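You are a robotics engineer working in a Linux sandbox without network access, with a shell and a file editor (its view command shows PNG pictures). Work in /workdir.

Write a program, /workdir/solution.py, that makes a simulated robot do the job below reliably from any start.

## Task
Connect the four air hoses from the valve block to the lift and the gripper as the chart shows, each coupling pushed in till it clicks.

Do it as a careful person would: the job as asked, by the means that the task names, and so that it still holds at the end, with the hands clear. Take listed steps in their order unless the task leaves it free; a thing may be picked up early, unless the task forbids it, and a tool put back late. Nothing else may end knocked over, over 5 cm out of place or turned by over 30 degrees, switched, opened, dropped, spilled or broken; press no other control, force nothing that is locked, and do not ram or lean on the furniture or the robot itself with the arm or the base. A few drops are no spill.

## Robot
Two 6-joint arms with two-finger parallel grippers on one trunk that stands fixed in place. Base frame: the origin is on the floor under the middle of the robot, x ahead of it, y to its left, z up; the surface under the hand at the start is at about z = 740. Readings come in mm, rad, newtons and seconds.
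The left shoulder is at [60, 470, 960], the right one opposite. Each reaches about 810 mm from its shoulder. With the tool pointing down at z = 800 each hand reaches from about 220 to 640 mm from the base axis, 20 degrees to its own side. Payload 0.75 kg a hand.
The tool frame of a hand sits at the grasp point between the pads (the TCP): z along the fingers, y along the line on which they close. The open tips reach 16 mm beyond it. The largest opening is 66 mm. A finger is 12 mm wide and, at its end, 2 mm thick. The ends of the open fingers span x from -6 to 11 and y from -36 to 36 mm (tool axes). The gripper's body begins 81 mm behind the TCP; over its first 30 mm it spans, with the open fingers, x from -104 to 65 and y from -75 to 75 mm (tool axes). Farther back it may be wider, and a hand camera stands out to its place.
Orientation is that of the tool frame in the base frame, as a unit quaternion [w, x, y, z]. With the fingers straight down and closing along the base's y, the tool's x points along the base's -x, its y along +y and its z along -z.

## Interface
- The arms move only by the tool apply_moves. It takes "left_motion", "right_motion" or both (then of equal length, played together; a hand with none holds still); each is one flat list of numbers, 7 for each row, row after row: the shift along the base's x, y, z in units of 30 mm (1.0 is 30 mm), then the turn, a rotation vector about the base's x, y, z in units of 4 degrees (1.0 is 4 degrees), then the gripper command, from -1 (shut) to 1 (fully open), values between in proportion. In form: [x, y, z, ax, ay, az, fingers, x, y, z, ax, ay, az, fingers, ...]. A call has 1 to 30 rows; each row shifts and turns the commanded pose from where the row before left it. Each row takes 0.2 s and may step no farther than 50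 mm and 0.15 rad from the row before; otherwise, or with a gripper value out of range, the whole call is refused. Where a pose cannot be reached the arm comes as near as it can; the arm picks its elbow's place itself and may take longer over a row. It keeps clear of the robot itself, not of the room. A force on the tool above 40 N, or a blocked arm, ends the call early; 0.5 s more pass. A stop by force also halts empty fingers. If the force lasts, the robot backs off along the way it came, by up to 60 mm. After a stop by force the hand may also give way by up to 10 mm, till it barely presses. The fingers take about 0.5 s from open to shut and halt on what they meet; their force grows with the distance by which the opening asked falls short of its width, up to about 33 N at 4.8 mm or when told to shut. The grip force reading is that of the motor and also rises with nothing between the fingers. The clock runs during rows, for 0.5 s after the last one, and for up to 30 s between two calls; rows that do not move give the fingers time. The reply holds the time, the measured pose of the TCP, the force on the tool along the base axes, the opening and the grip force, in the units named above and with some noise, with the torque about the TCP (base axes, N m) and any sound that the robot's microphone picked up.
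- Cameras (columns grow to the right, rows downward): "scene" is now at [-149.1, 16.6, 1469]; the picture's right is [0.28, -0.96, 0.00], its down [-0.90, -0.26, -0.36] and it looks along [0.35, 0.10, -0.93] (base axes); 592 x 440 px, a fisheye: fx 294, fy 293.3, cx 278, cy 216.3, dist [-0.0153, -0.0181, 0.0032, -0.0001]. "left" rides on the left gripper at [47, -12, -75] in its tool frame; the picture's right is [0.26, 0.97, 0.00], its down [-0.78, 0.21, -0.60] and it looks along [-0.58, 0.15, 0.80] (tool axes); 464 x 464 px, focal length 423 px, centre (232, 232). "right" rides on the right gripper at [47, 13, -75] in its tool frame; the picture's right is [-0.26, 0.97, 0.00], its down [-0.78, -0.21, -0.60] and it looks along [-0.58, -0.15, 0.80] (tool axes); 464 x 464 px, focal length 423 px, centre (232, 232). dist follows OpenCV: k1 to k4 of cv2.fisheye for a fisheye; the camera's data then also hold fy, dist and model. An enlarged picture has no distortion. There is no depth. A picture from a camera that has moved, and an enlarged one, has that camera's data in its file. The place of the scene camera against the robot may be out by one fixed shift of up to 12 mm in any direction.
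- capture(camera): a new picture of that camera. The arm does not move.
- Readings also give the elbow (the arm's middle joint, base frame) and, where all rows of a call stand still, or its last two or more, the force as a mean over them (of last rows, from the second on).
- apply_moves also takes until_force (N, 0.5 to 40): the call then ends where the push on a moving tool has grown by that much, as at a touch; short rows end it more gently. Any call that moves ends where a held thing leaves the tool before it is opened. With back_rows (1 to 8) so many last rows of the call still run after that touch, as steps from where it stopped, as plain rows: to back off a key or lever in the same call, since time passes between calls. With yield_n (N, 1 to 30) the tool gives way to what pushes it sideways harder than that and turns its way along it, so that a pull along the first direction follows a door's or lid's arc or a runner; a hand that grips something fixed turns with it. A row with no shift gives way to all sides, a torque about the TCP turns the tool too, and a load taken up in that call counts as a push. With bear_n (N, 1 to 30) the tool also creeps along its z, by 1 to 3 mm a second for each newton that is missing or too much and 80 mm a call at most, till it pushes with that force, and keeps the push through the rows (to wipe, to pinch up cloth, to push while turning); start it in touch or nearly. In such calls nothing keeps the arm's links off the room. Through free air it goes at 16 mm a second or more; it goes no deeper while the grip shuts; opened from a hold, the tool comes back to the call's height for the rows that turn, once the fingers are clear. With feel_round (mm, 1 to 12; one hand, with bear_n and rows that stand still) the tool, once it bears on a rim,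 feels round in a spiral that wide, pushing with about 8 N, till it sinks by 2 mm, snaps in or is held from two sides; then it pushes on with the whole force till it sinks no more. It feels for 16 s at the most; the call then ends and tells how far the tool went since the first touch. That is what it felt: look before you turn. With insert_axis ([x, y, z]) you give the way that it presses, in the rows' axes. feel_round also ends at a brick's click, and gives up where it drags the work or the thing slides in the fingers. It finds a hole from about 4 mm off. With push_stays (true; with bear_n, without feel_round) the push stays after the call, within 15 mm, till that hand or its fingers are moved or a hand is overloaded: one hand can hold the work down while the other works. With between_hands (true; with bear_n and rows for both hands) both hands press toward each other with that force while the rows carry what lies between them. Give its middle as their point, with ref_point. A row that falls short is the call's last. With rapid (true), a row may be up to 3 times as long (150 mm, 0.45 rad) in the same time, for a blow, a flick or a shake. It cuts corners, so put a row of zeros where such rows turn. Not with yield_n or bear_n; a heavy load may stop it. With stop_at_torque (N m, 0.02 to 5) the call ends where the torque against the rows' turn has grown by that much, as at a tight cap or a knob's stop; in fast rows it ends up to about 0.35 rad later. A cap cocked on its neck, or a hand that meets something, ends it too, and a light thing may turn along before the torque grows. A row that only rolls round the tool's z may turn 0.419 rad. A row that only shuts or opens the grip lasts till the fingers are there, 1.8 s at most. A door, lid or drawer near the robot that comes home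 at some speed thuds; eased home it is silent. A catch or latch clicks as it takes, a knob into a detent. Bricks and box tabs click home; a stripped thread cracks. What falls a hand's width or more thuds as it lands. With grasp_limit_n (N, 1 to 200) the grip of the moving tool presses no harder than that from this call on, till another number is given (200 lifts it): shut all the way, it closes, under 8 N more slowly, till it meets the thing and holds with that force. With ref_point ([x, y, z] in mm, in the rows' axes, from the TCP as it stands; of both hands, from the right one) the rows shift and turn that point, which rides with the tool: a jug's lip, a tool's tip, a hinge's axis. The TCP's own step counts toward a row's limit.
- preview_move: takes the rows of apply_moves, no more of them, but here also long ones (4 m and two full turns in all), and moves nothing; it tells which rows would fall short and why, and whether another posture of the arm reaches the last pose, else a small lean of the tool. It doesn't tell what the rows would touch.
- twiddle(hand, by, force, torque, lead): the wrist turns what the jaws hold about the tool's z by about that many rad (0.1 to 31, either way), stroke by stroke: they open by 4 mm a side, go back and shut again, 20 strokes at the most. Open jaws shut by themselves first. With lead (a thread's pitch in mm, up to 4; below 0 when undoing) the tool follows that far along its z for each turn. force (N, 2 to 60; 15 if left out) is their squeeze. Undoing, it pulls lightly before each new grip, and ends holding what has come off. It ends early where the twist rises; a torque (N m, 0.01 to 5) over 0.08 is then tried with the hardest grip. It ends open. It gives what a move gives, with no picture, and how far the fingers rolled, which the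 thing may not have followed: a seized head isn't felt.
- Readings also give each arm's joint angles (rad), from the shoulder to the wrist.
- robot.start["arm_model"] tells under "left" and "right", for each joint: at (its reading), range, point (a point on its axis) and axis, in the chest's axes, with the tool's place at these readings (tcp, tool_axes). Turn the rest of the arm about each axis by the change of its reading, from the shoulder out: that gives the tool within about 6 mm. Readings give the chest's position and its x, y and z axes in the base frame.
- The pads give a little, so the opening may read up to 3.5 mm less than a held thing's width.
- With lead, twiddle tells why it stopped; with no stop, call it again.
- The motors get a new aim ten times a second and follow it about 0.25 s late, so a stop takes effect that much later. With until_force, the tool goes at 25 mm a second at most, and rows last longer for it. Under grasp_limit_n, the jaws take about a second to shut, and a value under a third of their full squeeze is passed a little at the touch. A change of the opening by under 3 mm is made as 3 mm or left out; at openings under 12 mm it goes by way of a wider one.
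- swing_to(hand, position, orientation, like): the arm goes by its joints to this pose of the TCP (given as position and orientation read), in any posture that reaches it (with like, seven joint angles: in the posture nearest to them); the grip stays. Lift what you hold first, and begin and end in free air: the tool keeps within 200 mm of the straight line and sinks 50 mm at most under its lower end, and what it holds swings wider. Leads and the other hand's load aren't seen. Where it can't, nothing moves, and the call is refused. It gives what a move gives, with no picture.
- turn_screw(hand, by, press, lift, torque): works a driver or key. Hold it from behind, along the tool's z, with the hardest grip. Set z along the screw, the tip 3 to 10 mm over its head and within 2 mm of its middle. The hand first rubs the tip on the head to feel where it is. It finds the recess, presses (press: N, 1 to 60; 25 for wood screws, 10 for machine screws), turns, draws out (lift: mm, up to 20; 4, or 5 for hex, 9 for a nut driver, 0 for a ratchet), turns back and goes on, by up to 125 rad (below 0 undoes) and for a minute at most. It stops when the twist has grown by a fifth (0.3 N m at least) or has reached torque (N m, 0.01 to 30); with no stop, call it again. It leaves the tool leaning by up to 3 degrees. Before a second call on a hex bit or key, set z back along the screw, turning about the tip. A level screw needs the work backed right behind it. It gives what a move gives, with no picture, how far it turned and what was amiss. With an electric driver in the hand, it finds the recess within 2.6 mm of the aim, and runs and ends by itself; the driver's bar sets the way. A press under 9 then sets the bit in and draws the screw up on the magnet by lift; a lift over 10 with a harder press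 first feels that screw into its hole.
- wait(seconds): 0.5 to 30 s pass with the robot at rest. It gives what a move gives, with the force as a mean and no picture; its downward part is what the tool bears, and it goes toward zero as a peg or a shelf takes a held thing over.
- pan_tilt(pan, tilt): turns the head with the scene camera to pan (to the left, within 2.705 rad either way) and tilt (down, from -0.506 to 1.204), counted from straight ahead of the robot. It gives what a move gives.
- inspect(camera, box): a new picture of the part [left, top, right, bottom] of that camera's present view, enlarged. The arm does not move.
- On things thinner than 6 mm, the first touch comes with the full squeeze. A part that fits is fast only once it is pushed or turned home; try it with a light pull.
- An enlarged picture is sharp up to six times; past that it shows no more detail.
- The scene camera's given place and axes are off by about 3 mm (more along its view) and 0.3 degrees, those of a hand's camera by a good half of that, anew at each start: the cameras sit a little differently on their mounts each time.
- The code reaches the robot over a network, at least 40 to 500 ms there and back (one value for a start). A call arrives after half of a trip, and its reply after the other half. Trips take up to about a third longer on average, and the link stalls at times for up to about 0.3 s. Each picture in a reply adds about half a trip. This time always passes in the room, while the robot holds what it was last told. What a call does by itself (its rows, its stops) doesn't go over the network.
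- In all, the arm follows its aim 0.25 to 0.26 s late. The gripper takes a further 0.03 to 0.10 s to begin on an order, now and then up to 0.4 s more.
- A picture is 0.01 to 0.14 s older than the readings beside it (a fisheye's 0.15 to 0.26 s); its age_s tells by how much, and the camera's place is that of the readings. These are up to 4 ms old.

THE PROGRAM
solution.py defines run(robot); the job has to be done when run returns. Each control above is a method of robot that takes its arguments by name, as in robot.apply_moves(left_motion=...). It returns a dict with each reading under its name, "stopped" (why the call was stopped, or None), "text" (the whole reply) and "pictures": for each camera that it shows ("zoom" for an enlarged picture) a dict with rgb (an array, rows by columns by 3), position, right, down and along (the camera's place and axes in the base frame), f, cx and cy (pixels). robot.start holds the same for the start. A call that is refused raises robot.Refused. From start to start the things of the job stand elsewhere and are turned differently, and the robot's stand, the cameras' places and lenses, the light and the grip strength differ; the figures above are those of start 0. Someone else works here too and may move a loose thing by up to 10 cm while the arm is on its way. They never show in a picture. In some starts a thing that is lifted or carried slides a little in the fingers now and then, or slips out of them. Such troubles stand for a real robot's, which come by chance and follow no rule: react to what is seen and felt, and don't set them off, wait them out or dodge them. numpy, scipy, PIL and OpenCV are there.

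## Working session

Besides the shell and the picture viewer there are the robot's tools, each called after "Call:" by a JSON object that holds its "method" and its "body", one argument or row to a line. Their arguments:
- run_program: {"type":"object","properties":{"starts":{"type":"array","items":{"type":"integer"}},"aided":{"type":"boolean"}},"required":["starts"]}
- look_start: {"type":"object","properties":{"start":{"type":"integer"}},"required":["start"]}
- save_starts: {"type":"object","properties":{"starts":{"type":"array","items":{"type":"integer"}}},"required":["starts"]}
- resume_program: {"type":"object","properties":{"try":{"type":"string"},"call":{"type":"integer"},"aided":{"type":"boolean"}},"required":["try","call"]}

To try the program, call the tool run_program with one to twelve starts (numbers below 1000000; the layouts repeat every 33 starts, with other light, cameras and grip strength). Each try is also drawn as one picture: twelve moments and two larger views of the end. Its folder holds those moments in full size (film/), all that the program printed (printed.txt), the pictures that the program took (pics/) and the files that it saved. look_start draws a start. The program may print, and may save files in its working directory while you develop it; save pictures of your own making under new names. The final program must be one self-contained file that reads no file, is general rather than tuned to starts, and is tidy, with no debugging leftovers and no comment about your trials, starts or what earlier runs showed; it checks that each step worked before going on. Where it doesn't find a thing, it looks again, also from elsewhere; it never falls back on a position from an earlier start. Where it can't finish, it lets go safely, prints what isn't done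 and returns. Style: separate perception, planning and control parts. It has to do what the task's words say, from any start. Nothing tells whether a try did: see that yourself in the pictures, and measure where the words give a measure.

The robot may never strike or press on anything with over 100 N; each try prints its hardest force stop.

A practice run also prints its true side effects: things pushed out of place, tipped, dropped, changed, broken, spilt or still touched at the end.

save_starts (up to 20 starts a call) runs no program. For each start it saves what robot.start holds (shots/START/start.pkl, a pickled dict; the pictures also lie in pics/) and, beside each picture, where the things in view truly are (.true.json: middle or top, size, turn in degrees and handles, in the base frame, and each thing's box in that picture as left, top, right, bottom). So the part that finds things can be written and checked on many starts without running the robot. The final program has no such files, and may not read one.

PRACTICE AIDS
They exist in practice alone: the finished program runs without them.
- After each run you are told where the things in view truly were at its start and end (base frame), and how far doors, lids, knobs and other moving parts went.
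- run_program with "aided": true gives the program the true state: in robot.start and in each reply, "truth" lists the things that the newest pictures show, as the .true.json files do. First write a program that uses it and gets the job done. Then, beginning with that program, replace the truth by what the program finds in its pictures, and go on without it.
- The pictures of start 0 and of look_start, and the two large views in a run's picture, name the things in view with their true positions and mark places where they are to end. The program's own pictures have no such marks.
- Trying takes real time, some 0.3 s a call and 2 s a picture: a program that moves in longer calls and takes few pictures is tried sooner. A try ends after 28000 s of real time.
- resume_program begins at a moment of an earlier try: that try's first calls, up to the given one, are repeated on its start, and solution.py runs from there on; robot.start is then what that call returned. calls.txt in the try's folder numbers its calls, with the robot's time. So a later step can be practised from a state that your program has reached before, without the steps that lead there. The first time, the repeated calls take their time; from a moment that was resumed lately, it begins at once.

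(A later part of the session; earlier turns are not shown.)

View /workdir/tmp/s0.png

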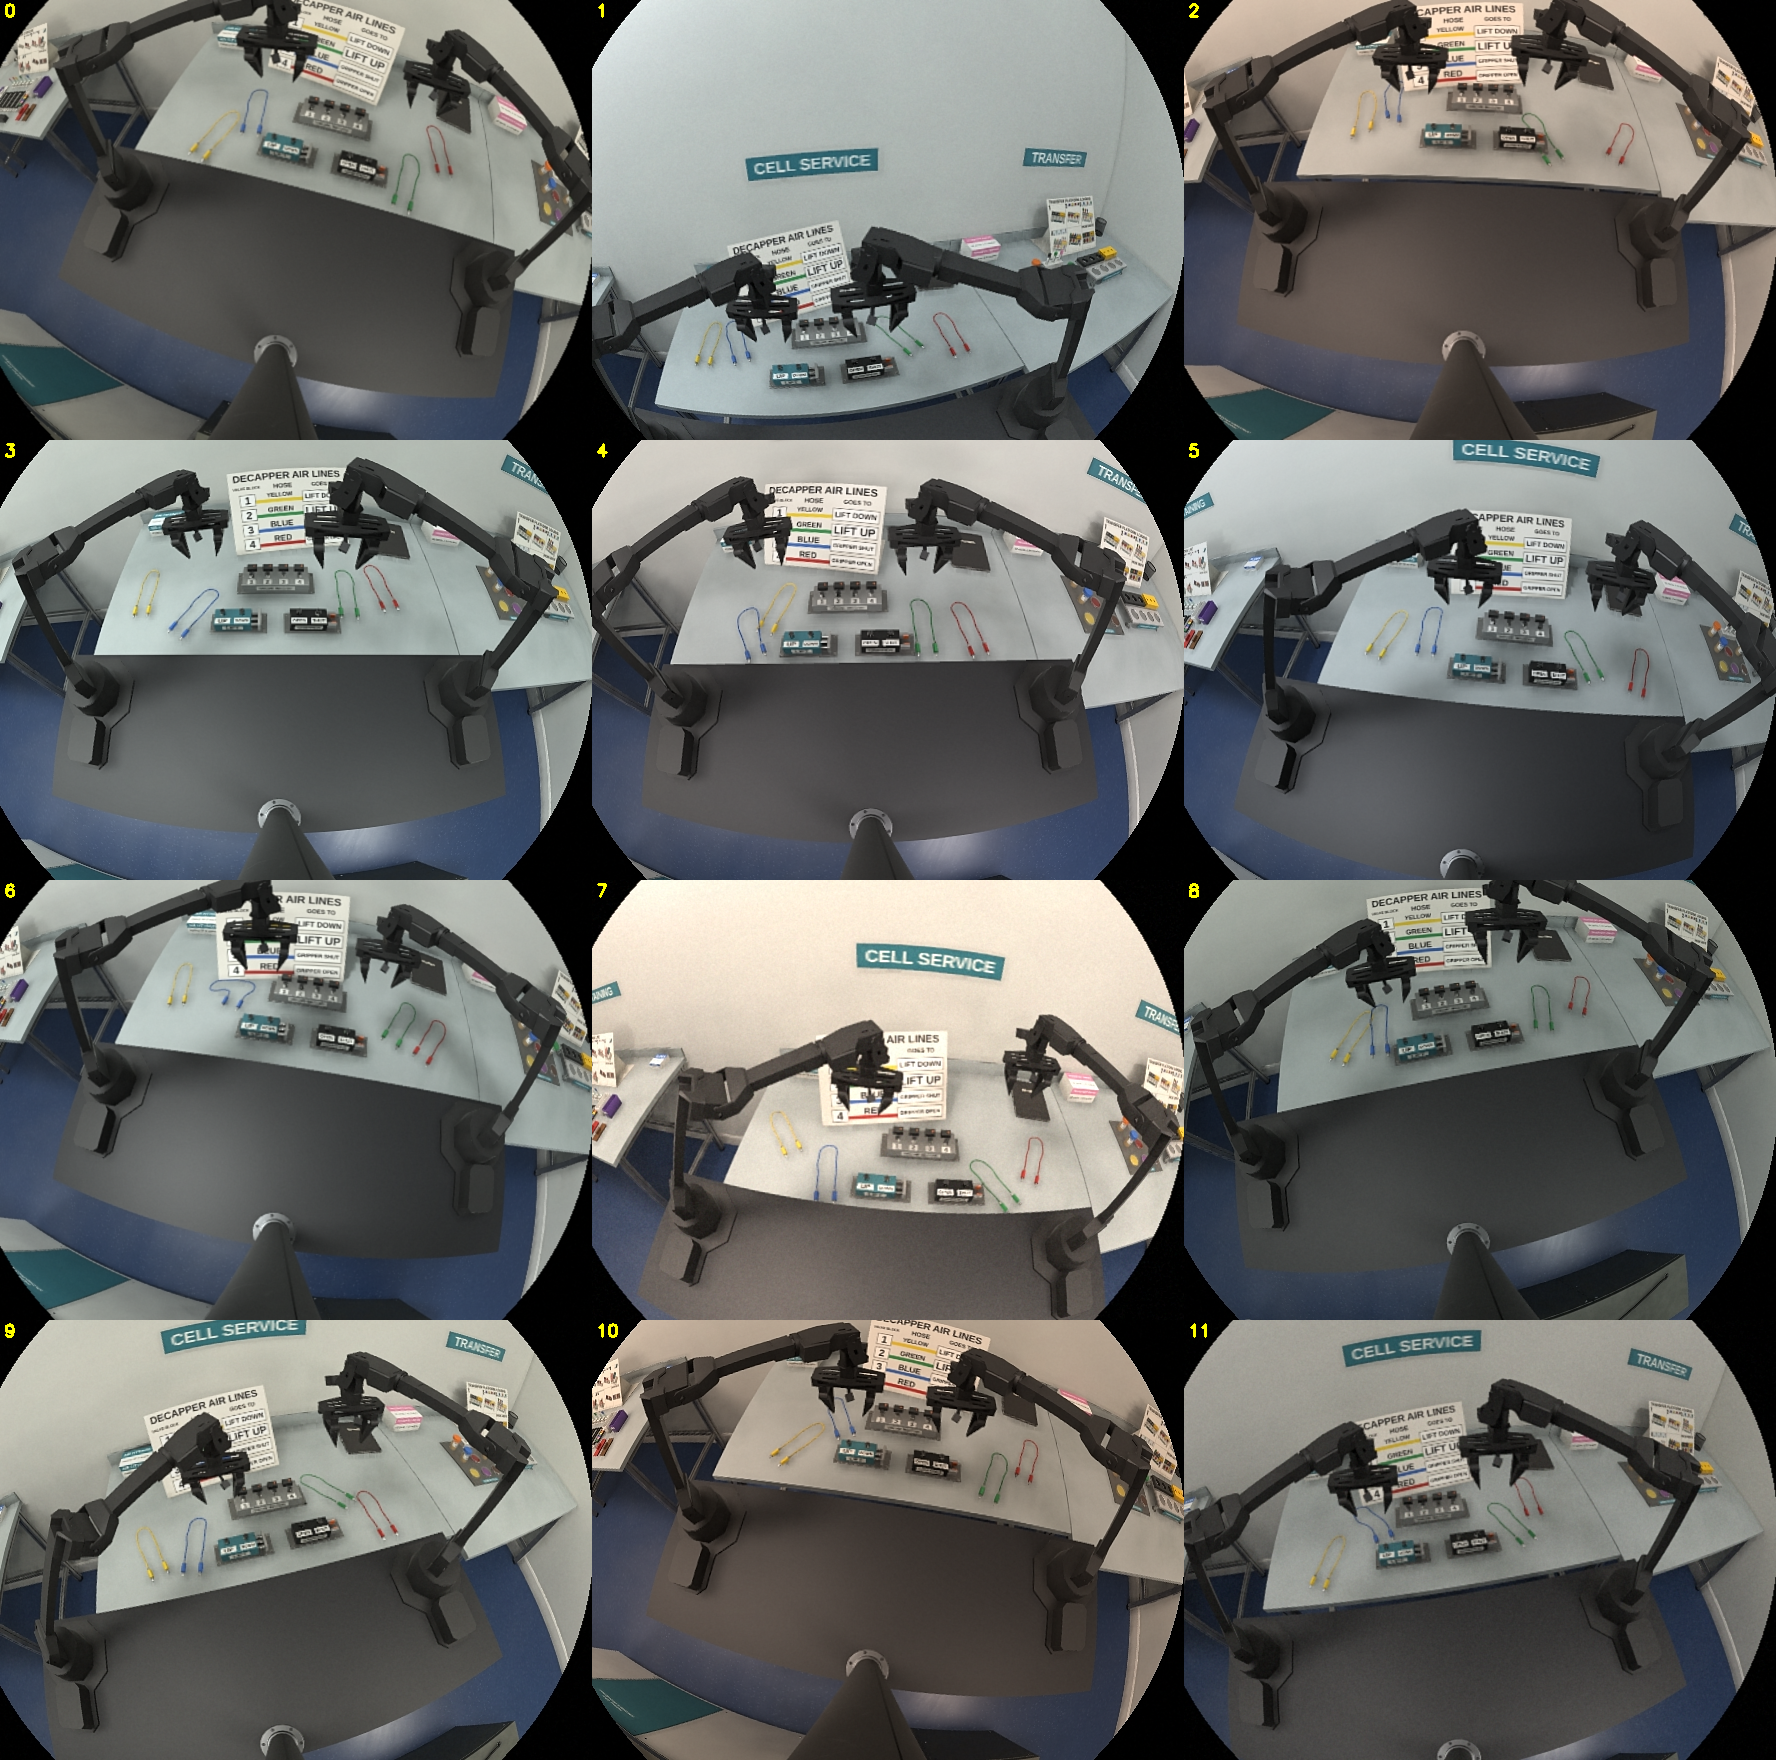

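View /workdir/tmp/s1.png

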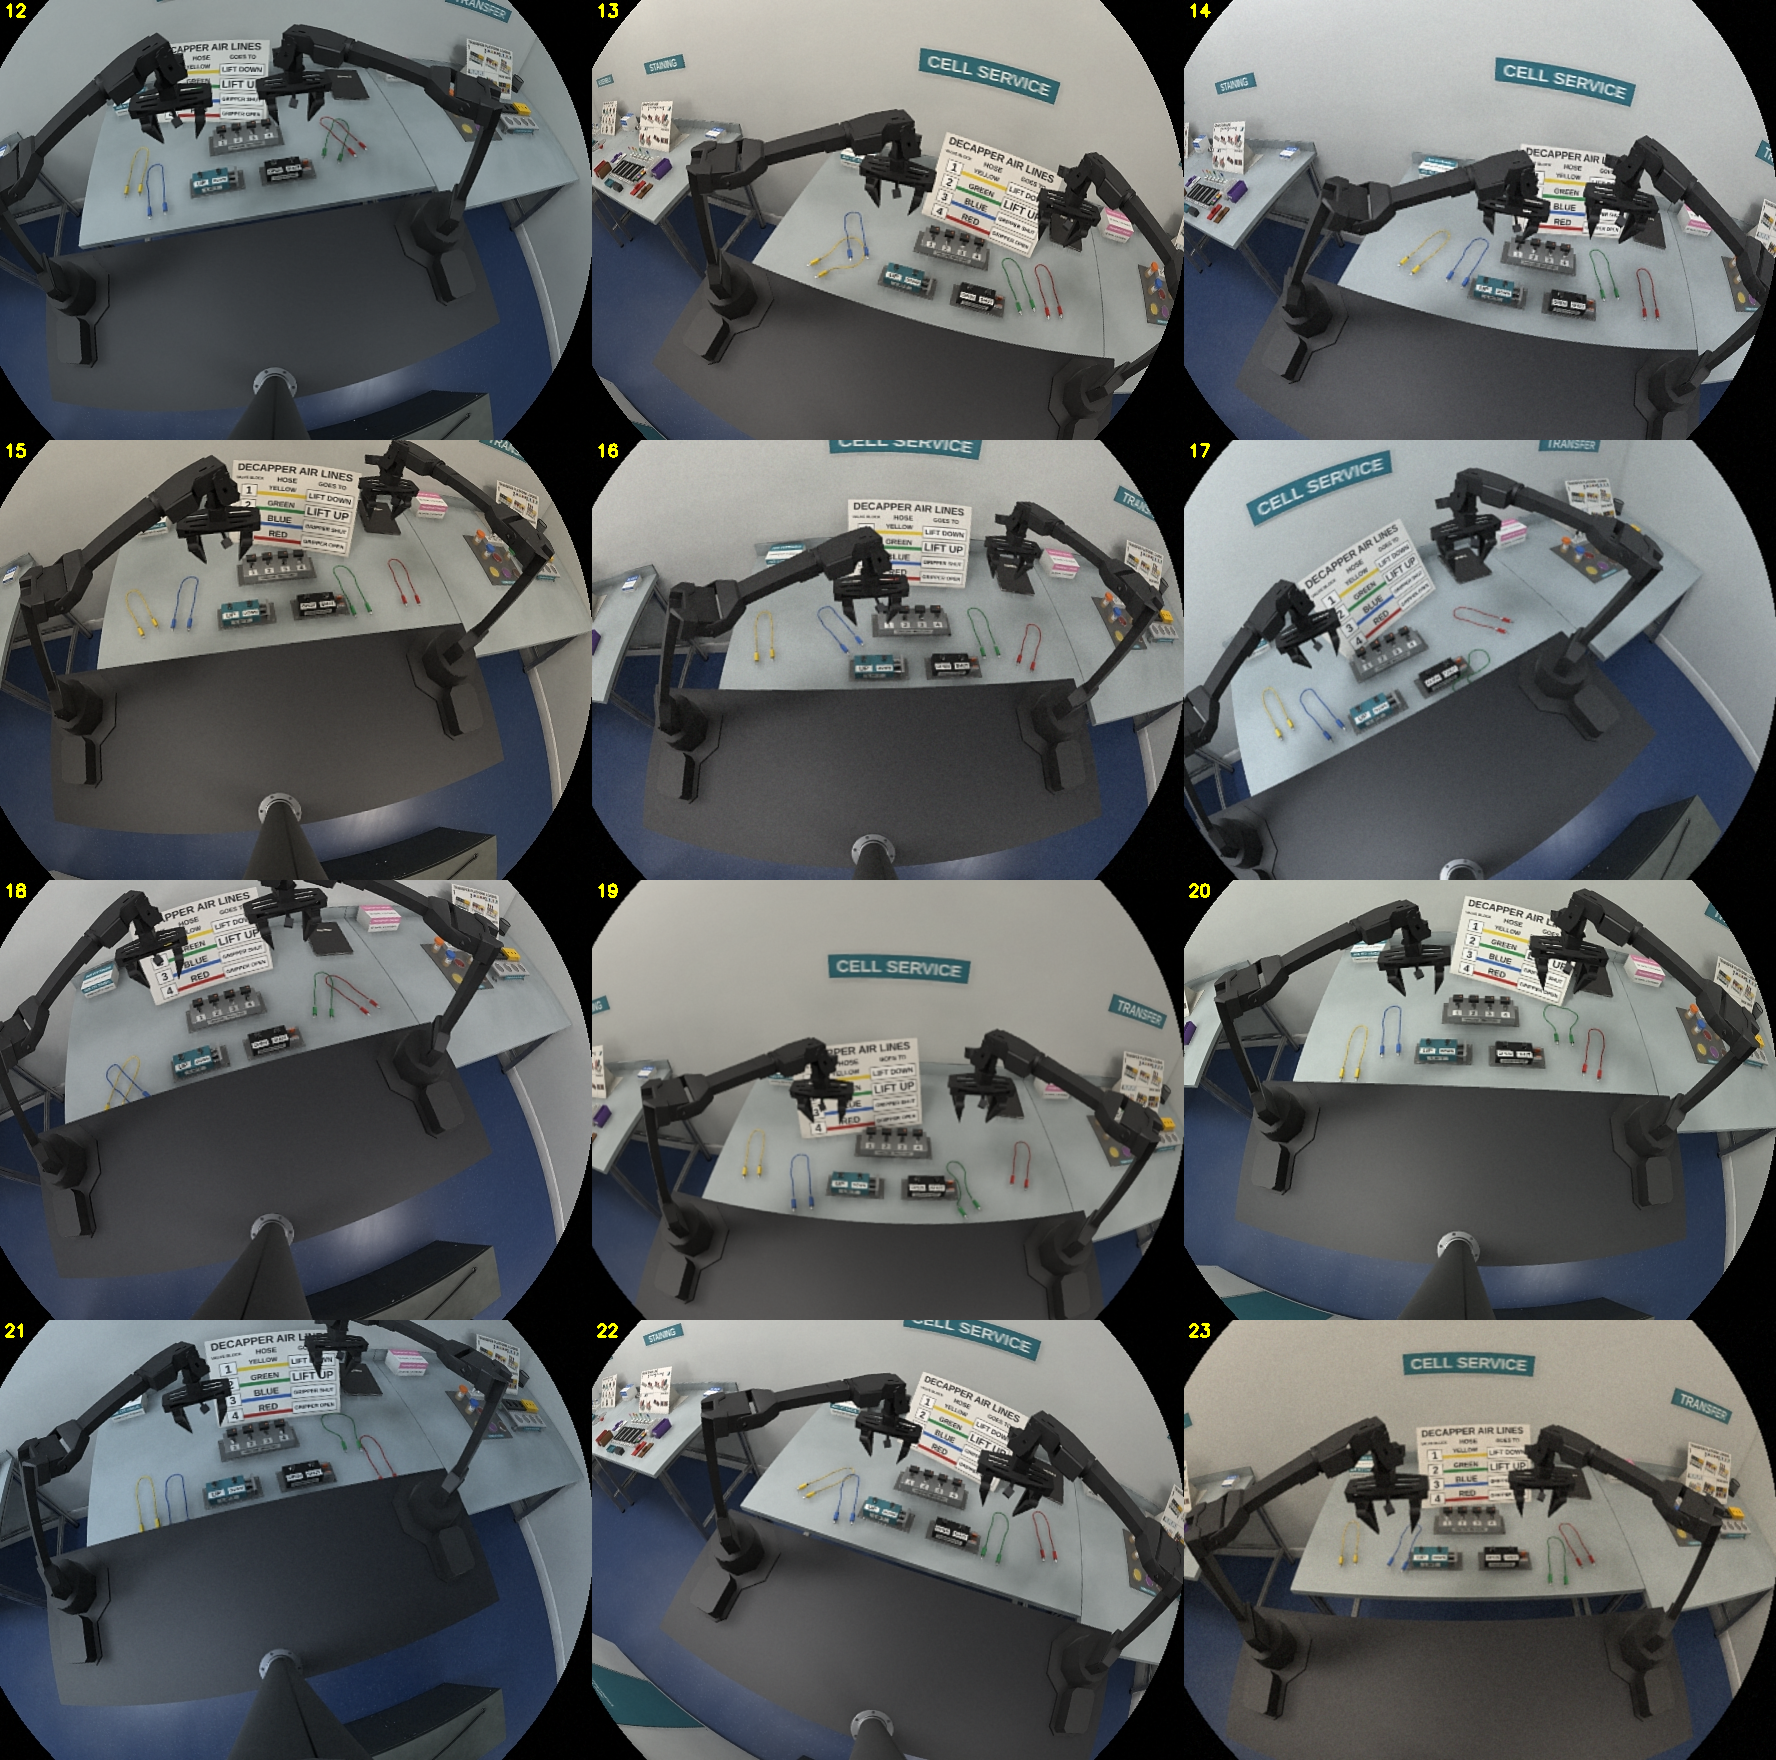

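View /workdir/tmp/s2.png

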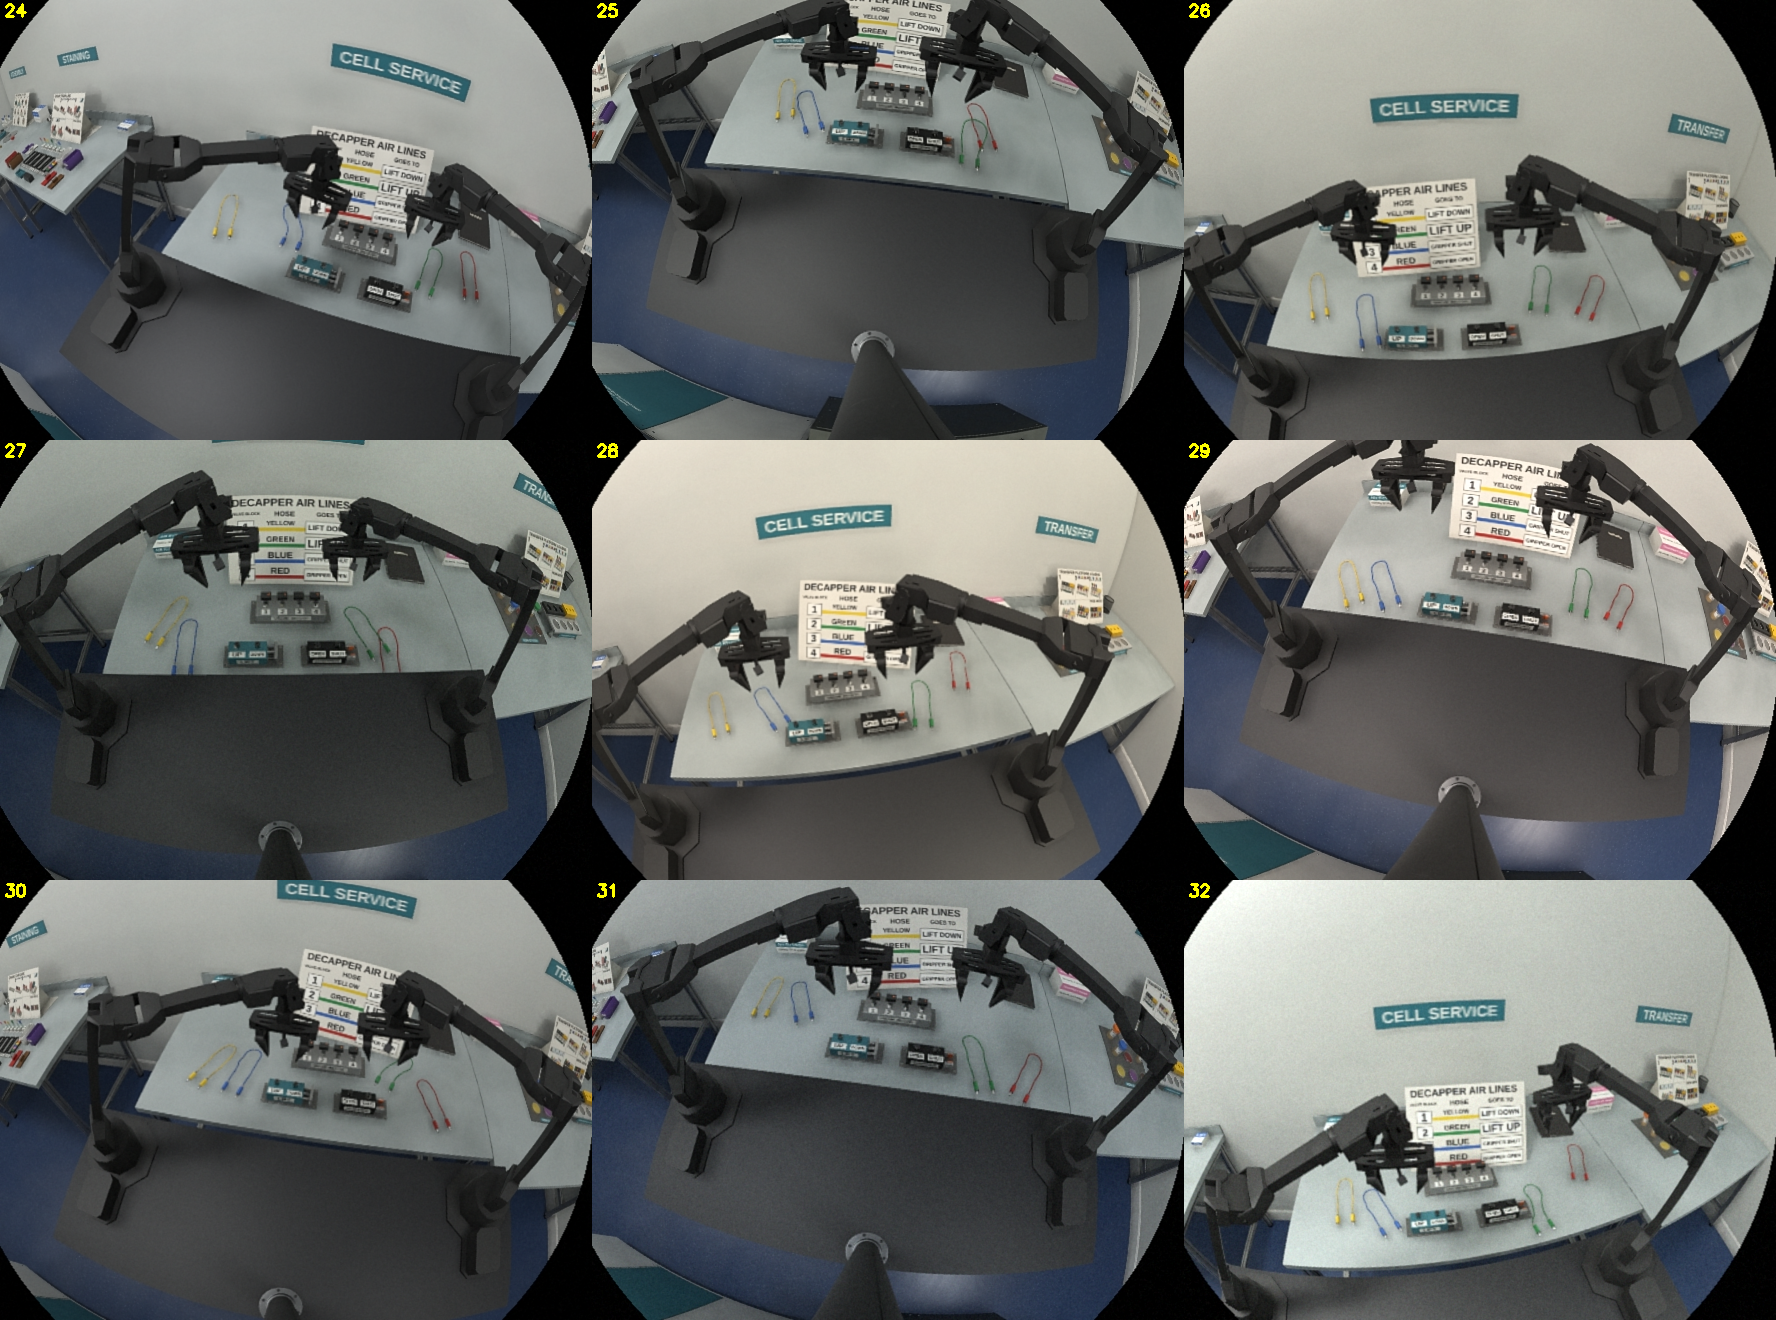

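```bash
cd /workdir && python3 -c "
import json
names=set()
for i in range(33):
    t=json.load(open(f'shots/{i}/pics/000_scene.true.json'))['things']
    for c in ['left','right']:
        for x in json.load(open(f'shots/{i}/pics/000_{c}.true.json'))['things']: names.add(x['name'])
    for x in t: names.add(x['name'])
    print(i,' '.join('%s(%d,%d,%d|%d,%d)'%(x['name'][0],*x['centre'],x['yaw'],x['tilt']) for x in t if 'coupling' in x['name']))
print(names)
"; python3 -c "help('modules')" 2>/dev/null | tr -s ' \n' ' ' | tr ' ' '\n' | grep -v '^_' | tr '\n' ' '
```

```text
0 y(267,397,746|-106,90) y(252,347,746|-106,90) g(262,-213,746|-98,90) g(255,-264,746|-98,90) b(374,274,746|-81,90) b(382,223,746|-81,90) r(419,-352,746|-78,90) r(429,-403,746|-78,90)
1 y(446,470,746|-94,90) y(442,418,746|-94,90) g(422,-231,746|-64,90) g(445,-278,746|-64,90) b(452,331,746|-70,90) b(469,282,746|-70,90) r(382,-373,746|-87,90) r(384,-425,746|-87,90)
2 y(402,381,746|-89,90) y(427,325,746|-90,90) g(316,-226,746|-60,90) g(342,-271,746|-60,90) b(474,276,746|-71,90) b(454,233,746|-77,90) r(373,-449,746|-125,90) r(343,-491,746|-125,90)
3 y(385,481,746|-89,90) g(369,-192,746|-91,90) g(367,-244,746|-91,90) b(319,328,746|-121,90) b(292,283,746|-121,90) r(399,-335,746|-79,90) r(409,-386,746|-79,90)
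4 y(354,334,746|-107,90) y(338,284,746|-107,90) g(262,-143,746|-90,90) g(262,-195,746|-90,90) b(247,355,746|-65,90) b(269,308,746|-65,90) r(252,-305,746|-79,90) r(262,-356,746|-79,90)
5 y(351,316,746|-105,90) g(335,-319,746|-70,90) g(353,-367,746|-70,90) b(381,208,746|-89,90) b(382,156,746|-89,90) r(315,-473,746|-112,90) r(295,-521,746|-112,90)
6 y(413,408,746|-79,90) g(386,-240,746|-117,90) g(363,-287,746|-117,90) b(422,270,746|-100,90) b(413,218,746|-100,90) r(350,-346,746|-121,90) r(323,-391,746|-121,90)
7 y(368,336,746|-54,90) y(399,294,746|-54,90) g(233,-345,746|-57,90) g(262,-388,746|-57,90) b(230,199,746|-82,90) b(237,147,746|-82,90) r(347,-427,746|-114,90) r(327,-475,746|-114,90)
8 y(377,298,746|-123,90) y(350,254,746|-119,90) g(347,-338,746|-107,90) g(332,-388,746|-107,90) b(357,170,746|-92,90) b(352,122,746|-89,90) r(377,-533,746|-124,90)
9 y(310,258,746|-72,90) y(327,209,746|-72,90) g(409,-375,746|-55,90) g(438,-418,746|-55,90) b(308,154,746|-102,90) b(297,103,746|-102,90) r(270,-455,746|-87,90) r(273,-507,746|-87,90)
10 y(352,402,746|-123,90) y(324,359,746|-123,90) g(323,-252,746|-107,90) g(307,-301,746|-107,90) b(453,218,746|-64,90) b(476,171,746|-64,90) r(431,-383,746|-109,90) r(414,-432,746|-109,90)
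11 y(328,367,746|-110,90) y(310,318,746|-110,90) g(363,-299,746|-67,90) g(383,-347,746|-67,90) b(455,152,746|-75,90) b(468,102,746|-75,90) r(477,-359,746|-93,90)
12 y(417,377,746|-96,90) y(412,325,746|-96,90) g(434,-284,746|-114,90) g(404,-329,746|-121,90) b(319,288,746|-84,90) b(324,236,746|-84,90) r(422,-378,746|-68,88) r(444,-427,746|-65,89)
13 y(296,362,746|-126,90) y(266,319,746|-126,90) g(338,-282,746|-67,90) g(358,-330,746|-67,90) b(364,268,746|-61,90) b(389,222,746|-61,90) r(342,-387,746|-74,90) r(356,-437,746|-74,90)
14 g(388,-308,746|-77,90) g(399,-358,746|-77,90) b(353,174,746|-103,90) b(341,123,746|-103,90) r(338,-461,746|-87,90) r(341,-513,746|-87,90)
15 y(324,349,746|-62,90) y(349,303,746|-62,90) g(301,-298,746|-84,90) g(307,-349,746|-84,90) b(334,242,746|-98,90) b(327,191,746|-98,90) r(325,-485,746|-92,90) r(323,-537,746|-92,90)
16 y(327,342,746|-78,90) y(338,291,746|-78,90) g(327,-355,746|-87,90) g(330,-407,746|-87,90) b(350,68,746|-56,90) b(379,25,746|-56,90) r(298,-479,746|-123,90) r(270,-523,746|-123,90)
17 y(365,285,746|-78,90) y(376,234,746|-78,90) b(282,133,746|-73,90) b(297,83,746|-73,90) r(325,-500,746|-56,90) r(354,-543,746|-56,90)
18 g(351,-304,746|-113,90) g(331,-352,746|-113,90) r(313,-463,746|-66,90) r(335,-510,746|-65,90)
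19 y(338,432,746|-78,90) y(349,381,746|-78,90) g(249,-243,746|-62,90) g(273,-289,746|-62,90) b(249,242,746|-75,90) b(262,192,746|-75,90) r(356,-426,746|-111,90) r(337,-474,746|-111,90)
20 y(249,375,746|-88,90) y(250,323,746|-88,90) g(407,-282,746|-91,90) g(406,-334,746|-91,90) b(334,259,746|-82,90) b(341,208,746|-82,90) r(298,-361,746|-109,90) r(281,-410,746|-109,90)
21 y(234,249,746|-84,90) g(363,-351,746|-95,90) g(358,-403,746|-95,90)
22 g(355,-152,746|-97,90) g(349,-204,746|-97,90) r(421,-361,746|-76,90) r(433,-412,746|-76,90)
23 y(427,338,746|-80,90) g(352,-287,746|-100,90) g(344,-338,746|-100,90) b(420,217,746|-108,90) b(404,167,746|-108,90) r(414,-403,746|-79,90)
24 g(391,-247,746|-104,90) g(379,-298,746|-104,90) b(409,204,746|-91,90) b(408,152,746|-91,90) r(409,-426,746|-87,90) r(412,-478,746|-87,90)
25 y(440,389,746|-76,90) g(336,-204,746|-96,90) g(331,-256,746|-96,90) b(383,277,746|-65,90) b(405,230,746|-65,90) r(412,-322,746|-80,90)
26 y(346,456,746|-70,90) y(364,407,746|-70,90) g(371,-234,746|-109,90) g(354,-284,746|-109,90) b(258,271,746|-75,90) b(272,221,746|-75,90) r(334,-384,746|-127,90) r(302,-425,746|-127,90)
27 y(349,412,746|-113,90) y(329,364,746|-113,90) g(278,-273,746|-70,90) g(299,-330,746|-67,89) b(231,301,746|-88,90) b(232,249,746|-88,90)
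28 y(409,404,746|-70,90) y(426,355,746|-70,90) g(362,-246,746|-103,90) g(350,-296,746|-103,90) b(417,192,746|-61,90) b(442,147,746|-61,90)
29 y(253,437,746|-57,90) y(281,393,746|-57,90) g(350,-243,746|-100,90) g(341,-295,746|-100,90) b(259,316,746|-58,90) b(287,272,746|-58,90) r(348,-365,746|-118,90) r(324,-411,746|-118,90)
30 y(398,399,746|-114,90) g(490,-208,746|-113,90) g(470,-256,746|-113,90) b(377,277,746|-102,90) b(366,226,746|-102,90) r(343,-405,746|-73,90) r(358,-455,746|-73,90)
31 y(438,496,746|-91,90) g(260,-244,746|-78,90) g(271,-295,746|-78,90) b(422,331,746|-66,90) b(442,284,746|-66,90) r(272,-364,746|-120,90) r(246,-409,746|-120,90)
32 y(418,277,746|-84,90) y(424,226,746|-84,90) g(293,-331,746|-82,90) g(301,-382,746|-82,90) b(365,126,746|-65,90) b(387,79,746|-65,90) r(468,-539,746|-110,90) r(450,-588,746|-110,90)
{'green coupling', 'blue hose', 'red coupling', 'notebook', 'green hose', 'blue coupling', 'hose chart', 'red hose', 'yellow hose', 'yellow coupling'}
 Please wait a moment while I gather a list of all available modules... OpenGL fileinput resource PIL fnmatch rlcompleter fractions robot_link fsspec runpy ftplib sched functools scipy gc secrets genericpath select getopt selectors getpass shelve gettext shlex glfw shutil glob signal graphlib site grp smtplib gzip socket hashlib socketserver heapq sqlite3 hmac sre_compile html sre_constants http sre_parse idlelib ssl imaplib stat importlib statistics importlib_resources string inspect stringprep io struct ipaddress subprocess itertools symtable abc json sys absl keyword sysconfig antigravity linecache syslog argparse locale tabnanny array logging tarfile ast lzma tempfile asyncio mailbox termios atexit marshal test base64 math textwrap bdb mimetypes this binascii mmap threading bisect modulefinder time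 builtins mont timeit bz2 mujoco tkinter cProfile multiprocessing token calendar netrc tokenize cmath ntpath tomllib cmd nturl2path trace code numbers traceback codecs numpy tracemalloc codeop opcode tty collections operator turtle colorsys optparse turtledemo compileall os types concurrent pathlib typing configparser pdb typing_extensions contextlib pickle unicodedata contextvars pickletools unittest copy pkgutil urllib copyreg platform uuid csv plistlib venv ctypes poplib warnings curses posix wave cv2 posixpath weakref dataclasses pprint webbrowser datetime profile wsgiref dbm pstats xml decimal pty xmlrpc difflib pwd xxlimited dis py_compile xxlimited_35 doctest pyclbr xxsubtype email pydoc zipapp encodings pydoc_data zipfile ensurepip pyexpat zipimport enum queue zipp errno quopri zlib etils random zoneinfo faulthandler re fcntl readline filecmp reprlib Enter any module name to get more help. Or, type "modules spam" to search for modules whose name or summary contain the string "spam". 
```

```bash
cd /workdir && cat > solution.py <<'E'
import numpy as np, time, os, pickle, sys
from scipy.spatial.transform import Rotation as Rot

def run(robot):
    print(os.getcwd(), os.path.exists('/workdir/mont.py'))
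    t=time.time()
    r=robot.apply_moves(left_motion=[0,1.2,0,0,0,0,1]*6, right_motion=[0,-1.2,0,0,0,0,1]*6)
    print(r['text'], list(r['pictures']), time.time()-t)
    r=robot.pan_tilt(pan=0,tilt=0.9)
    print(r['text'], list(r['pictures']), time.time()-t)
    r=robot.capture(camera='scene')
    print(r['text'], list(r['pictures']), time.time()-t)
    p=r['pictures']['scene']
    def proj(X):
        d=np.array(X)-p['position']; v=np.array([d@p['right'],d@p['down'],d@p['along']])
        rr=np.hypot(v[0],v[1]); th=np.arctan2(rr,v[2]); k=p['dist']
        td=th*(1+k[0]*th**2+k[1]*th**4+k[2]*th**6+k[3]*th**8)
        return p['cx']+p['f']*td*v[0]/rr, p['cy']+p['fy']*td*v[1]/rr
    for X,h in [((480,30,770),50),((330,130,770),40),((330,-90,770),40),((680,30,860),80),((380,250,745),40),((320,370,1100),70),((370,-400,1070),70)]:
        u,v=proj(X)
        r=robot.inspect(camera='scene',box=[u-h,v-h*.75,u+h,v+h*.75])
        z=r['pictures']['zoom']
        print(u,v,{a:(b if a!='rgb' else b.shape) for a,b in z.items()}, time.time()-t)
    print(r['text'])
    r=robot.inspect(camera='left',box=[100,100,200,200])
    z=r['pictures']['zoom']
    print({a:(b if a!='rgb' else b.shape) for a,b in z.items()}, time.time()-t)
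    r=robot.capture(camera='left')
    z=r['pictures']['left']
    print({a:(b if a!='rgb' else b.shape) for a,b in z.items()}, time.time()-t)
    r=robot.preview_move(left_motion=[0,0,-10,0,10,0,1])
    print(r)
E
```

```text
(no output)
```

Call:
{"method": "run_program", "body": {
  "starts": [0],
  "aided": true
}}

```text
start 0: the program ran to its end; ended at 6 s after 13 calls; force stops 0; side effects: none; picture: runs/004_start0/film.png
truly, at the start (base frame, mm): yellow hose middle [364.0, 342.0, 743.0]; yellow coupling middle [267.0, 397.0, 746.0], turned -106.0 degrees; yellow coupling middle [252.0, 347.0, 746.0], turned -106.0 degrees; green hose middle [367.0, -253.0, 743.0]; green coupling middle [262.0, -213.0, 746.0], turned -98.0 degrees; green coupling middle [255.0, -264.0, 746.0], turned -98.0 degrees; blue hose middle [485.0, 265.0, 743.0]; blue coupling middle [374.0, 274.0, 746.0], turned -81.0 degrees; blue coupling middle [382.0, 223.0, 746.0], turned -81.0 degrees; red hose middle [530.0, -354.0, 743.0]; red coupling middle [419.0, -352.0, 746.0], turned -78.0 degrees; red coupling middle [429.0, -403.0, 746.0], turned -78.0 degrees
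truly, at the end (base frame, mm): yellow hose middle [364.0, 342.0, 743.0]; yellow coupling middle [267.0, 397.0, 746.0], turned -106.0 degrees; yellow coupling middle [252.0, 347.0, 746.0], turned -106.0 degrees; green hose middle [367.0, -253.0, 743.0]; green coupling middle [262.0, -213.0, 746.0], turned -98.0 degrees; green coupling middle [255.0, -264.0, 746.0], turned -98.0 degrees; blue hose middle [485.0, 265.0, 743.0]; blue coupling middle [374.0, 274.0, 746.0], turned -81.0 degrees; blue coupling middle [382.0, 223.0, 746.0], turned -81.0 degrees; red hose middle [530.0, -354.0, 743.0]; red coupling middle [419.0, -352.0, 746.0], turned -78.0 degrees; red coupling middle [429.0, -403.0, 746.0], turned -78.0 degrees
, 1131.3]), 'right': array([-0.2525,  0.9675,  0.0126]), 'down': array([0.7864, 0.1976, 0.5853]), 'along': array([ 0.5638,  0.1577, -0.8107]), 'f': 1962.0, 'cx': 612.5, 'cy': 612.5, 'age_s': 0.031, 'rgb': (464, 464, 3)} 15.071677923202515
{'position': array([ 272.9,  353.8, 1131.2]), 'right': array([-0.2526,  0.9675,  0.0127]), 'down': array([0.7864, 0.1976, 0.5853]), 'along': array([ 0.5637,  0.1578, -0.8107]), 'f': 422.8, 'cx': 232.0, 'cy': 232.0, 'age_s': 0.038, 'rgb': (464, 464, 3)} 15.753835916519165
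{'stopped': None, 'text': 'every row is in reach', 'every row is in reach': '', 'truth': [{'name': 'yellow hose', 'centre': [364.0, 342.0, 743.0], 'corners': [[274.0, 341.0, 746.0], [425.0, 306.0, 742.0], [438.0, 336.0, 742.0], [288.0, 391.0, 746.0]], 'top_z': 746.0}, {'name': 'yellow coupling', 'centre': [267.0, 397.0, 746.0], 'size': [14.0, 12.0, 49.0], 'yaw': -106.0, 'tilt': 90, 'foot_top_z': [740.0, 752.0]}, {'name': 'yellow coupling', 'centre': [252.0, 347.0, 746.0], 'size': [14.0, 12.0, 49.0], 'yaw': -106.0, 'tilt': 90, 'foot_top_z': [740.0, 752.0]}, {'name': 'green hose', 'centre': [367.0, -253.0, 743.0], 'corners': [[277.0, -267.0, 746.0], [433.0, -275.0, 742.0], [437.0, -240.0, 742.0], [285.0, -216.0, 746.0]], 'top_z': 746.0}, {'name': 'green coupling', 'centre': [262.0, -213.0, 746.0], 'size': [14.0, 12.0, 49.0], 'yaw': -98.0, 'tilt': 90, 'foot_top_z': [740.0, 752.0]}, {'name': 'green coupling', 'centre': [255.0, -264.0, 746.0], 'size': [14.0, 12.0, 49.0], 'yaw': -98.0, 'tilt': 90, 'foot_top_z': [740.0, 752.0]}, {'name': 'blue hose', 'centre': [485.0, 265.0, 743.0], 'corners': [[396.0, 278.0, 746.0], [404.0, 226.0, 746.0], [555.0, 253.0, 742.0], [549.0, 293.0, 742.0]], 'top_z': 746.0}, {'name': 'blue coupling', 'centre': [374.0, 274.0, 746.0], 'size': [14.0, 12.0, 49.0], 'yaw': -81.0, 'tilt': 90, 'foot_top_z': [740.0, 752.0]}, {'name': 'blue coupling', 'centre': [382.0, 223.0, 746.0], 'size': [14.0, 12.0, 49.0], 'yaw': -81.0, 'tilt': 90, 'foot_top_z': [740.0, 752.0]}, {'name': 'red hose', 'centre': [530.0, -354.0, 743.0], 'corners': [[441.0, -347.0, 746.0], [451.0, -398.0, 746.0], [600.0, -357.0, 742.0], [586.0, -317.0, 742.0]], 'top_z': 746.0}, {'name': 'red coupling', 'centre': [419.0, -352.0, 746.0], 'size': [14.0, 12.0, 49.0], 'yaw': -78.0, 'tilt': 90, 'foot_top_z':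 [740.0, 752.0]}, {'name': 'red coupling', 'centre': [429.0, -403.0, 746.0], 'size': [14.0, 12.0, 49.0], 'yaw': -78.0, 'tilt': 90, 'foot_top_z': [740.0, 752.0]}], 'pictures': {}}
```

```bash
cd /workdir && ls -R runs/004_start0 | head -60; cut -c1-420 runs/004_start0/printed.txt | head -60; cat runs/004_start0/calls.txt | cut -c1-200
```

```text
runs/004_start0:
calls.txt
film
film.png
pics
printed.txt
solution.py

runs/004_start0/film:
00_0s.png
01_0s.png
02_0s.png
03_3s.png
04_3s.png
05_3s.png
06_3s.png
07_3s.png
08_3s.png
09_6s.png
10_6s.png
11_6s.png

runs/004_start0/pics:
000_left.json
000_left.png
000_right.json
000_right.png
000_scene.json
000_scene.png
003_scene.json
003_scene.png
004_zoom.json
004_zoom.png
005_zoom.json
005_zoom.png
006_zoom.json
006_zoom.png
007_zoom.json
007_zoom.png
008_zoom.json
008_zoom.png
009_zoom.json
009_zoom.png
010_zoom.json
010_zoom.png
011_zoom.json
011_zoom.png
012_left.json
012_left.png
/workdir/runs/004_start0 True
time_s: 1.8
left_position: [319.4, 366.3, 1056.3]
left_orientation: [-0.008, 0.0, 1.0, 0.004]
left_contact_force: [3.9, -1.3, 1.7]
left_ft_torque: [-0.08, -0.01, 0.07]
left_finger_gap: 66.0
left_grasp_force: 0.0
left_joint angles: [0.38, -0.251, 0.0, 1.854, -0.002, 1.557, 0.379]
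left_elbow: [43.9, 475.9, 1265.1]
right_position: [372.2, -401.1, 1021.4]
right_orientation: [-0.011, -0.001, 1.0, -0.003]
right_contact_force: [4.4, 0.5, 1.2]
right_ft_torque: [0.0, 0.04, -0.07]
right_finger_gap: 66.0
right_grasp_force: 0.1
right_joint angles: [0.218, -0.105, 0.0, 1.82, 0.0, 1.45, 0.215]
right_elbow: [87.1, -463.9, 1265.2]
left joints allow a turn about the tool's z of: [3.316, -2.618]
right joints allow a turn about the tool's z of: [2.793, -3.142]
chest position: [0.2, 0.1, 960.0]
chest axes: [[1.0, 0.0, 0.0], [0.0, 1.0, 0.0], [0.0, 0.0, 1.0]]
head pan, tilt: [0.279, 1.201] [] 1.728736400604248
time_s: 3.2
left_position: [318.8, 367.0, 1056.3]
left_orientation: [-0.008, 0.002, 1.0, 0.004]
left_contact_force: [3.2, -2.2, 1.1]
left_ft_torque: [-0.01, -0.02, 0.0]
left_finger_gap: 66.0
left_grasp_force: 0.0
left_joint angles: [0.379, -0.253, 0.0, 1.855, -0.002, 1.559, 0.375]
left_elbow: [43.9, 475.9, 1265.1]
right_position: [371.9, -401.2, 1021.4]
right_orientation: [-0.011, -0.001, 1.0, -0.003]
right_contact_force: [5.2, 0.7, 1.5]
right_ft_torque: [-0.03, 0.05, -0.12]
right_finger_gap: 66.0
right_grasp_force: 0.0
right_joint angles: [0.216, -0.106, 0.0, 1.822, 0.0, 1.45, 0.215]
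right_elbow: [87.1, -463.9, 1265.2]
chest position: [0.2, 0.1, 960.0]
chest axes: [[1.0, 0.0, 0.0], [0.0, 1.0, 0.0], [0.0, 0.0, 1.0]]
head pan, tilt: [-0.002, 0.901] [] 2.6712942123413086
taken ['scene'] 4.3705973625183105
268.4025682457093 208.30460875373748 {'position': array([-1.2410e+02, -1.0000e-01,  1.4906e+03]), 'right': array([-0.001, -1.   ,  0.   ]), 'down': array([-0.7836,  0.0008, -0.6213]), 'along': array([ 6.213e-01, -6.000e-04, -7.836e-01]), 'f': 1706.7, 'cx': 354.1, 'cy': 343.9, 'age_s': 0.17, 'rgb': (592, 592, 3)} 5.772360563278198
233.21968666872885 247.77423787502747 {'position': array([-1.2410e+02, -1.0000e-01,  1.4906e+03]), 'right': array([-0.001, -1.   ,  0.   ]), 'down': array([-0.7836,  0.0008, -0.6213]), 'along': array([ 6.213e-01, -6.000e-04, -7.836e-01]), 'f': 2073.7, 'cx': 626.0, 'cy': 63.0, 'age_s': 0.177, 'rgb': (592, 592, 3)} 7.057939767837524
308.80805781957287 247.84501166536853 {'position': array([-1.2410e+02, -1.0000e-01,  1.4906e+03]), 'right': array([-0.001, -1.   ,  0.   ]), 'down': array([-0.7836,  0.0008, -0.6213]), 'along': array([ 6.213e-01, -6.000e-04, -7.836e-01]), 'f': 2104.1, 'cx': 66.4, 'cy': 61.5, 'age_s': 0.184, 'rgb': (592, 592, 3)} 8.389986753463745
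269.0370799372493 147.35860030418843 {'position': array([-1.2410e+02, -1.0000e-01,  1.4906e+03]), 'right': array([-0.001, -1.   ,  0.   ]), 'down': array([-0.7836,  0.0008, -0.6213]), 'along': array([ 6.213e-01, -6.000e-04, -7.836e-01]), 'f': 981.0, 'cx': 331.1, 'cy': 550.9, 'age_s': 0.18, 'rgb': (592, 592, 3)} 9.819681644439697
198.18091607500216 238.0430745267818 {'position': array([-1.2410e+02, -1.0000e-01,  1.4906e+03]), 'right': array([-0.001, -1.   ,  0.   ]), 'down': array([-0.7836,  0.0008, -0.6213]), 'along': array([ 6.213e-01, -6.000e-04, -7.836e-01]), 'f': 1957.5, 'cx': 858.2, 'cy': 139.7, 'age_s': 0.194, 'rgb': (592, 592, 3)} 11.207549810409546
113.78655746805549 169.8688680656461 {'position': array([-1.2410e+02, -1.0000e-01,  1.4906e+03]), 'right': array([-0.001, -1.   ,  0.   ]), 'down': array([-0.7836,  0.0008, -0.6213]), 'along': array([ 6.213e-01, -6.000e-04, -7.836e-01]), 'f': 748.9, 'cx': 840.9, 'cy': 463.5, 'age_s': 0.174, 'rgb': (592, 592, 3)} 12.685715436935425
439.94288860540576 165.26179014080228 {'position': array([-1.2410e+02, -1.0000e-01,  1.4906e+03]), 'right': array([-0.001, -1.   ,  0.   ]), 'down': array([-0.7836,  0.0008, -0.6213]), 'along': array([ 6.213e-01, -6.000e-04, -7.836e-01]), 'f': 752.0, 'cx': -243.4, 'cy': 480.2, 'age_s': 0.18, 'rgb': (592, 592, 3)} 14.528114080429077
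2.56 times; it has an f, cx and cy of its own
{'position': array([ 272.9,  353.8, 1131.3]), 'right': array([-0.2525,  0.9675,  0.0126]), 'down': array([0.7864, 0.1976, 0.5853]), 'along': array([ 0.5638,  0.1577, -0.8107]), 'f': 1962.0, 'cx': 612.5, 'cy': 612.5, 'age_s': 0.031, 'rgb': (464, 464, 3)} 15.071677923202515
{'position': array([ 272.9,  353.8, 1131.2]), 'right': array([-0.2526,  0.9675,  0.0127]), 'down': array([0.7864, 0.1976, 0.5853]), 'along': array([ 0.5637,  0.1578, -0.8107]), 'f': 422.8, 'cx': 232.0, 'cy': 232.0, 'age_s': 0.038, 'rgb': (464, 464, 3)} 15.753835916519165
{'stopped': None, 'text': 'every row is in reach', 'every row is in reach': '', 'truth': [{'name': 'yellow hose', 'centre': [364.0, 342.0, 743.0], 'corners': [[274.0, 341.0, 746.0], [425.0, 306.0, 742.0], [438.0, 336.0, 742.0], [288.0, 391.0, 746.0]], 'top_z': 746.0}, {'name': 'yellow coupling', 'centre': [267.0, 397.0, 746.0], 'size': [14.0, 12.0, 49.0], 'yaw': -106.0, 'tilt': 90, 'foot_top_z': [740.0, 752.0]}, {'na
1 1.8 s apply_moves
2 3.2 s pan_tilt
3 3.4 s capture
4 3.6 s inspect
5 3.9 s inspect
6 4.1 s inspect
7 4.3 s inspect
8 4.6 s inspect
9 4.9 s inspect
10 5.1 s inspect
11 5.4 s inspect
12 5.6 s capture
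13 5.8 s preview_move
```

```bash
cd /workdir && python3 mont.py tmp/a.png 3 1 runs/004_start0/pics/00{4,5,6,7,8,9}_zoom.png
```

```text
(no output)
```

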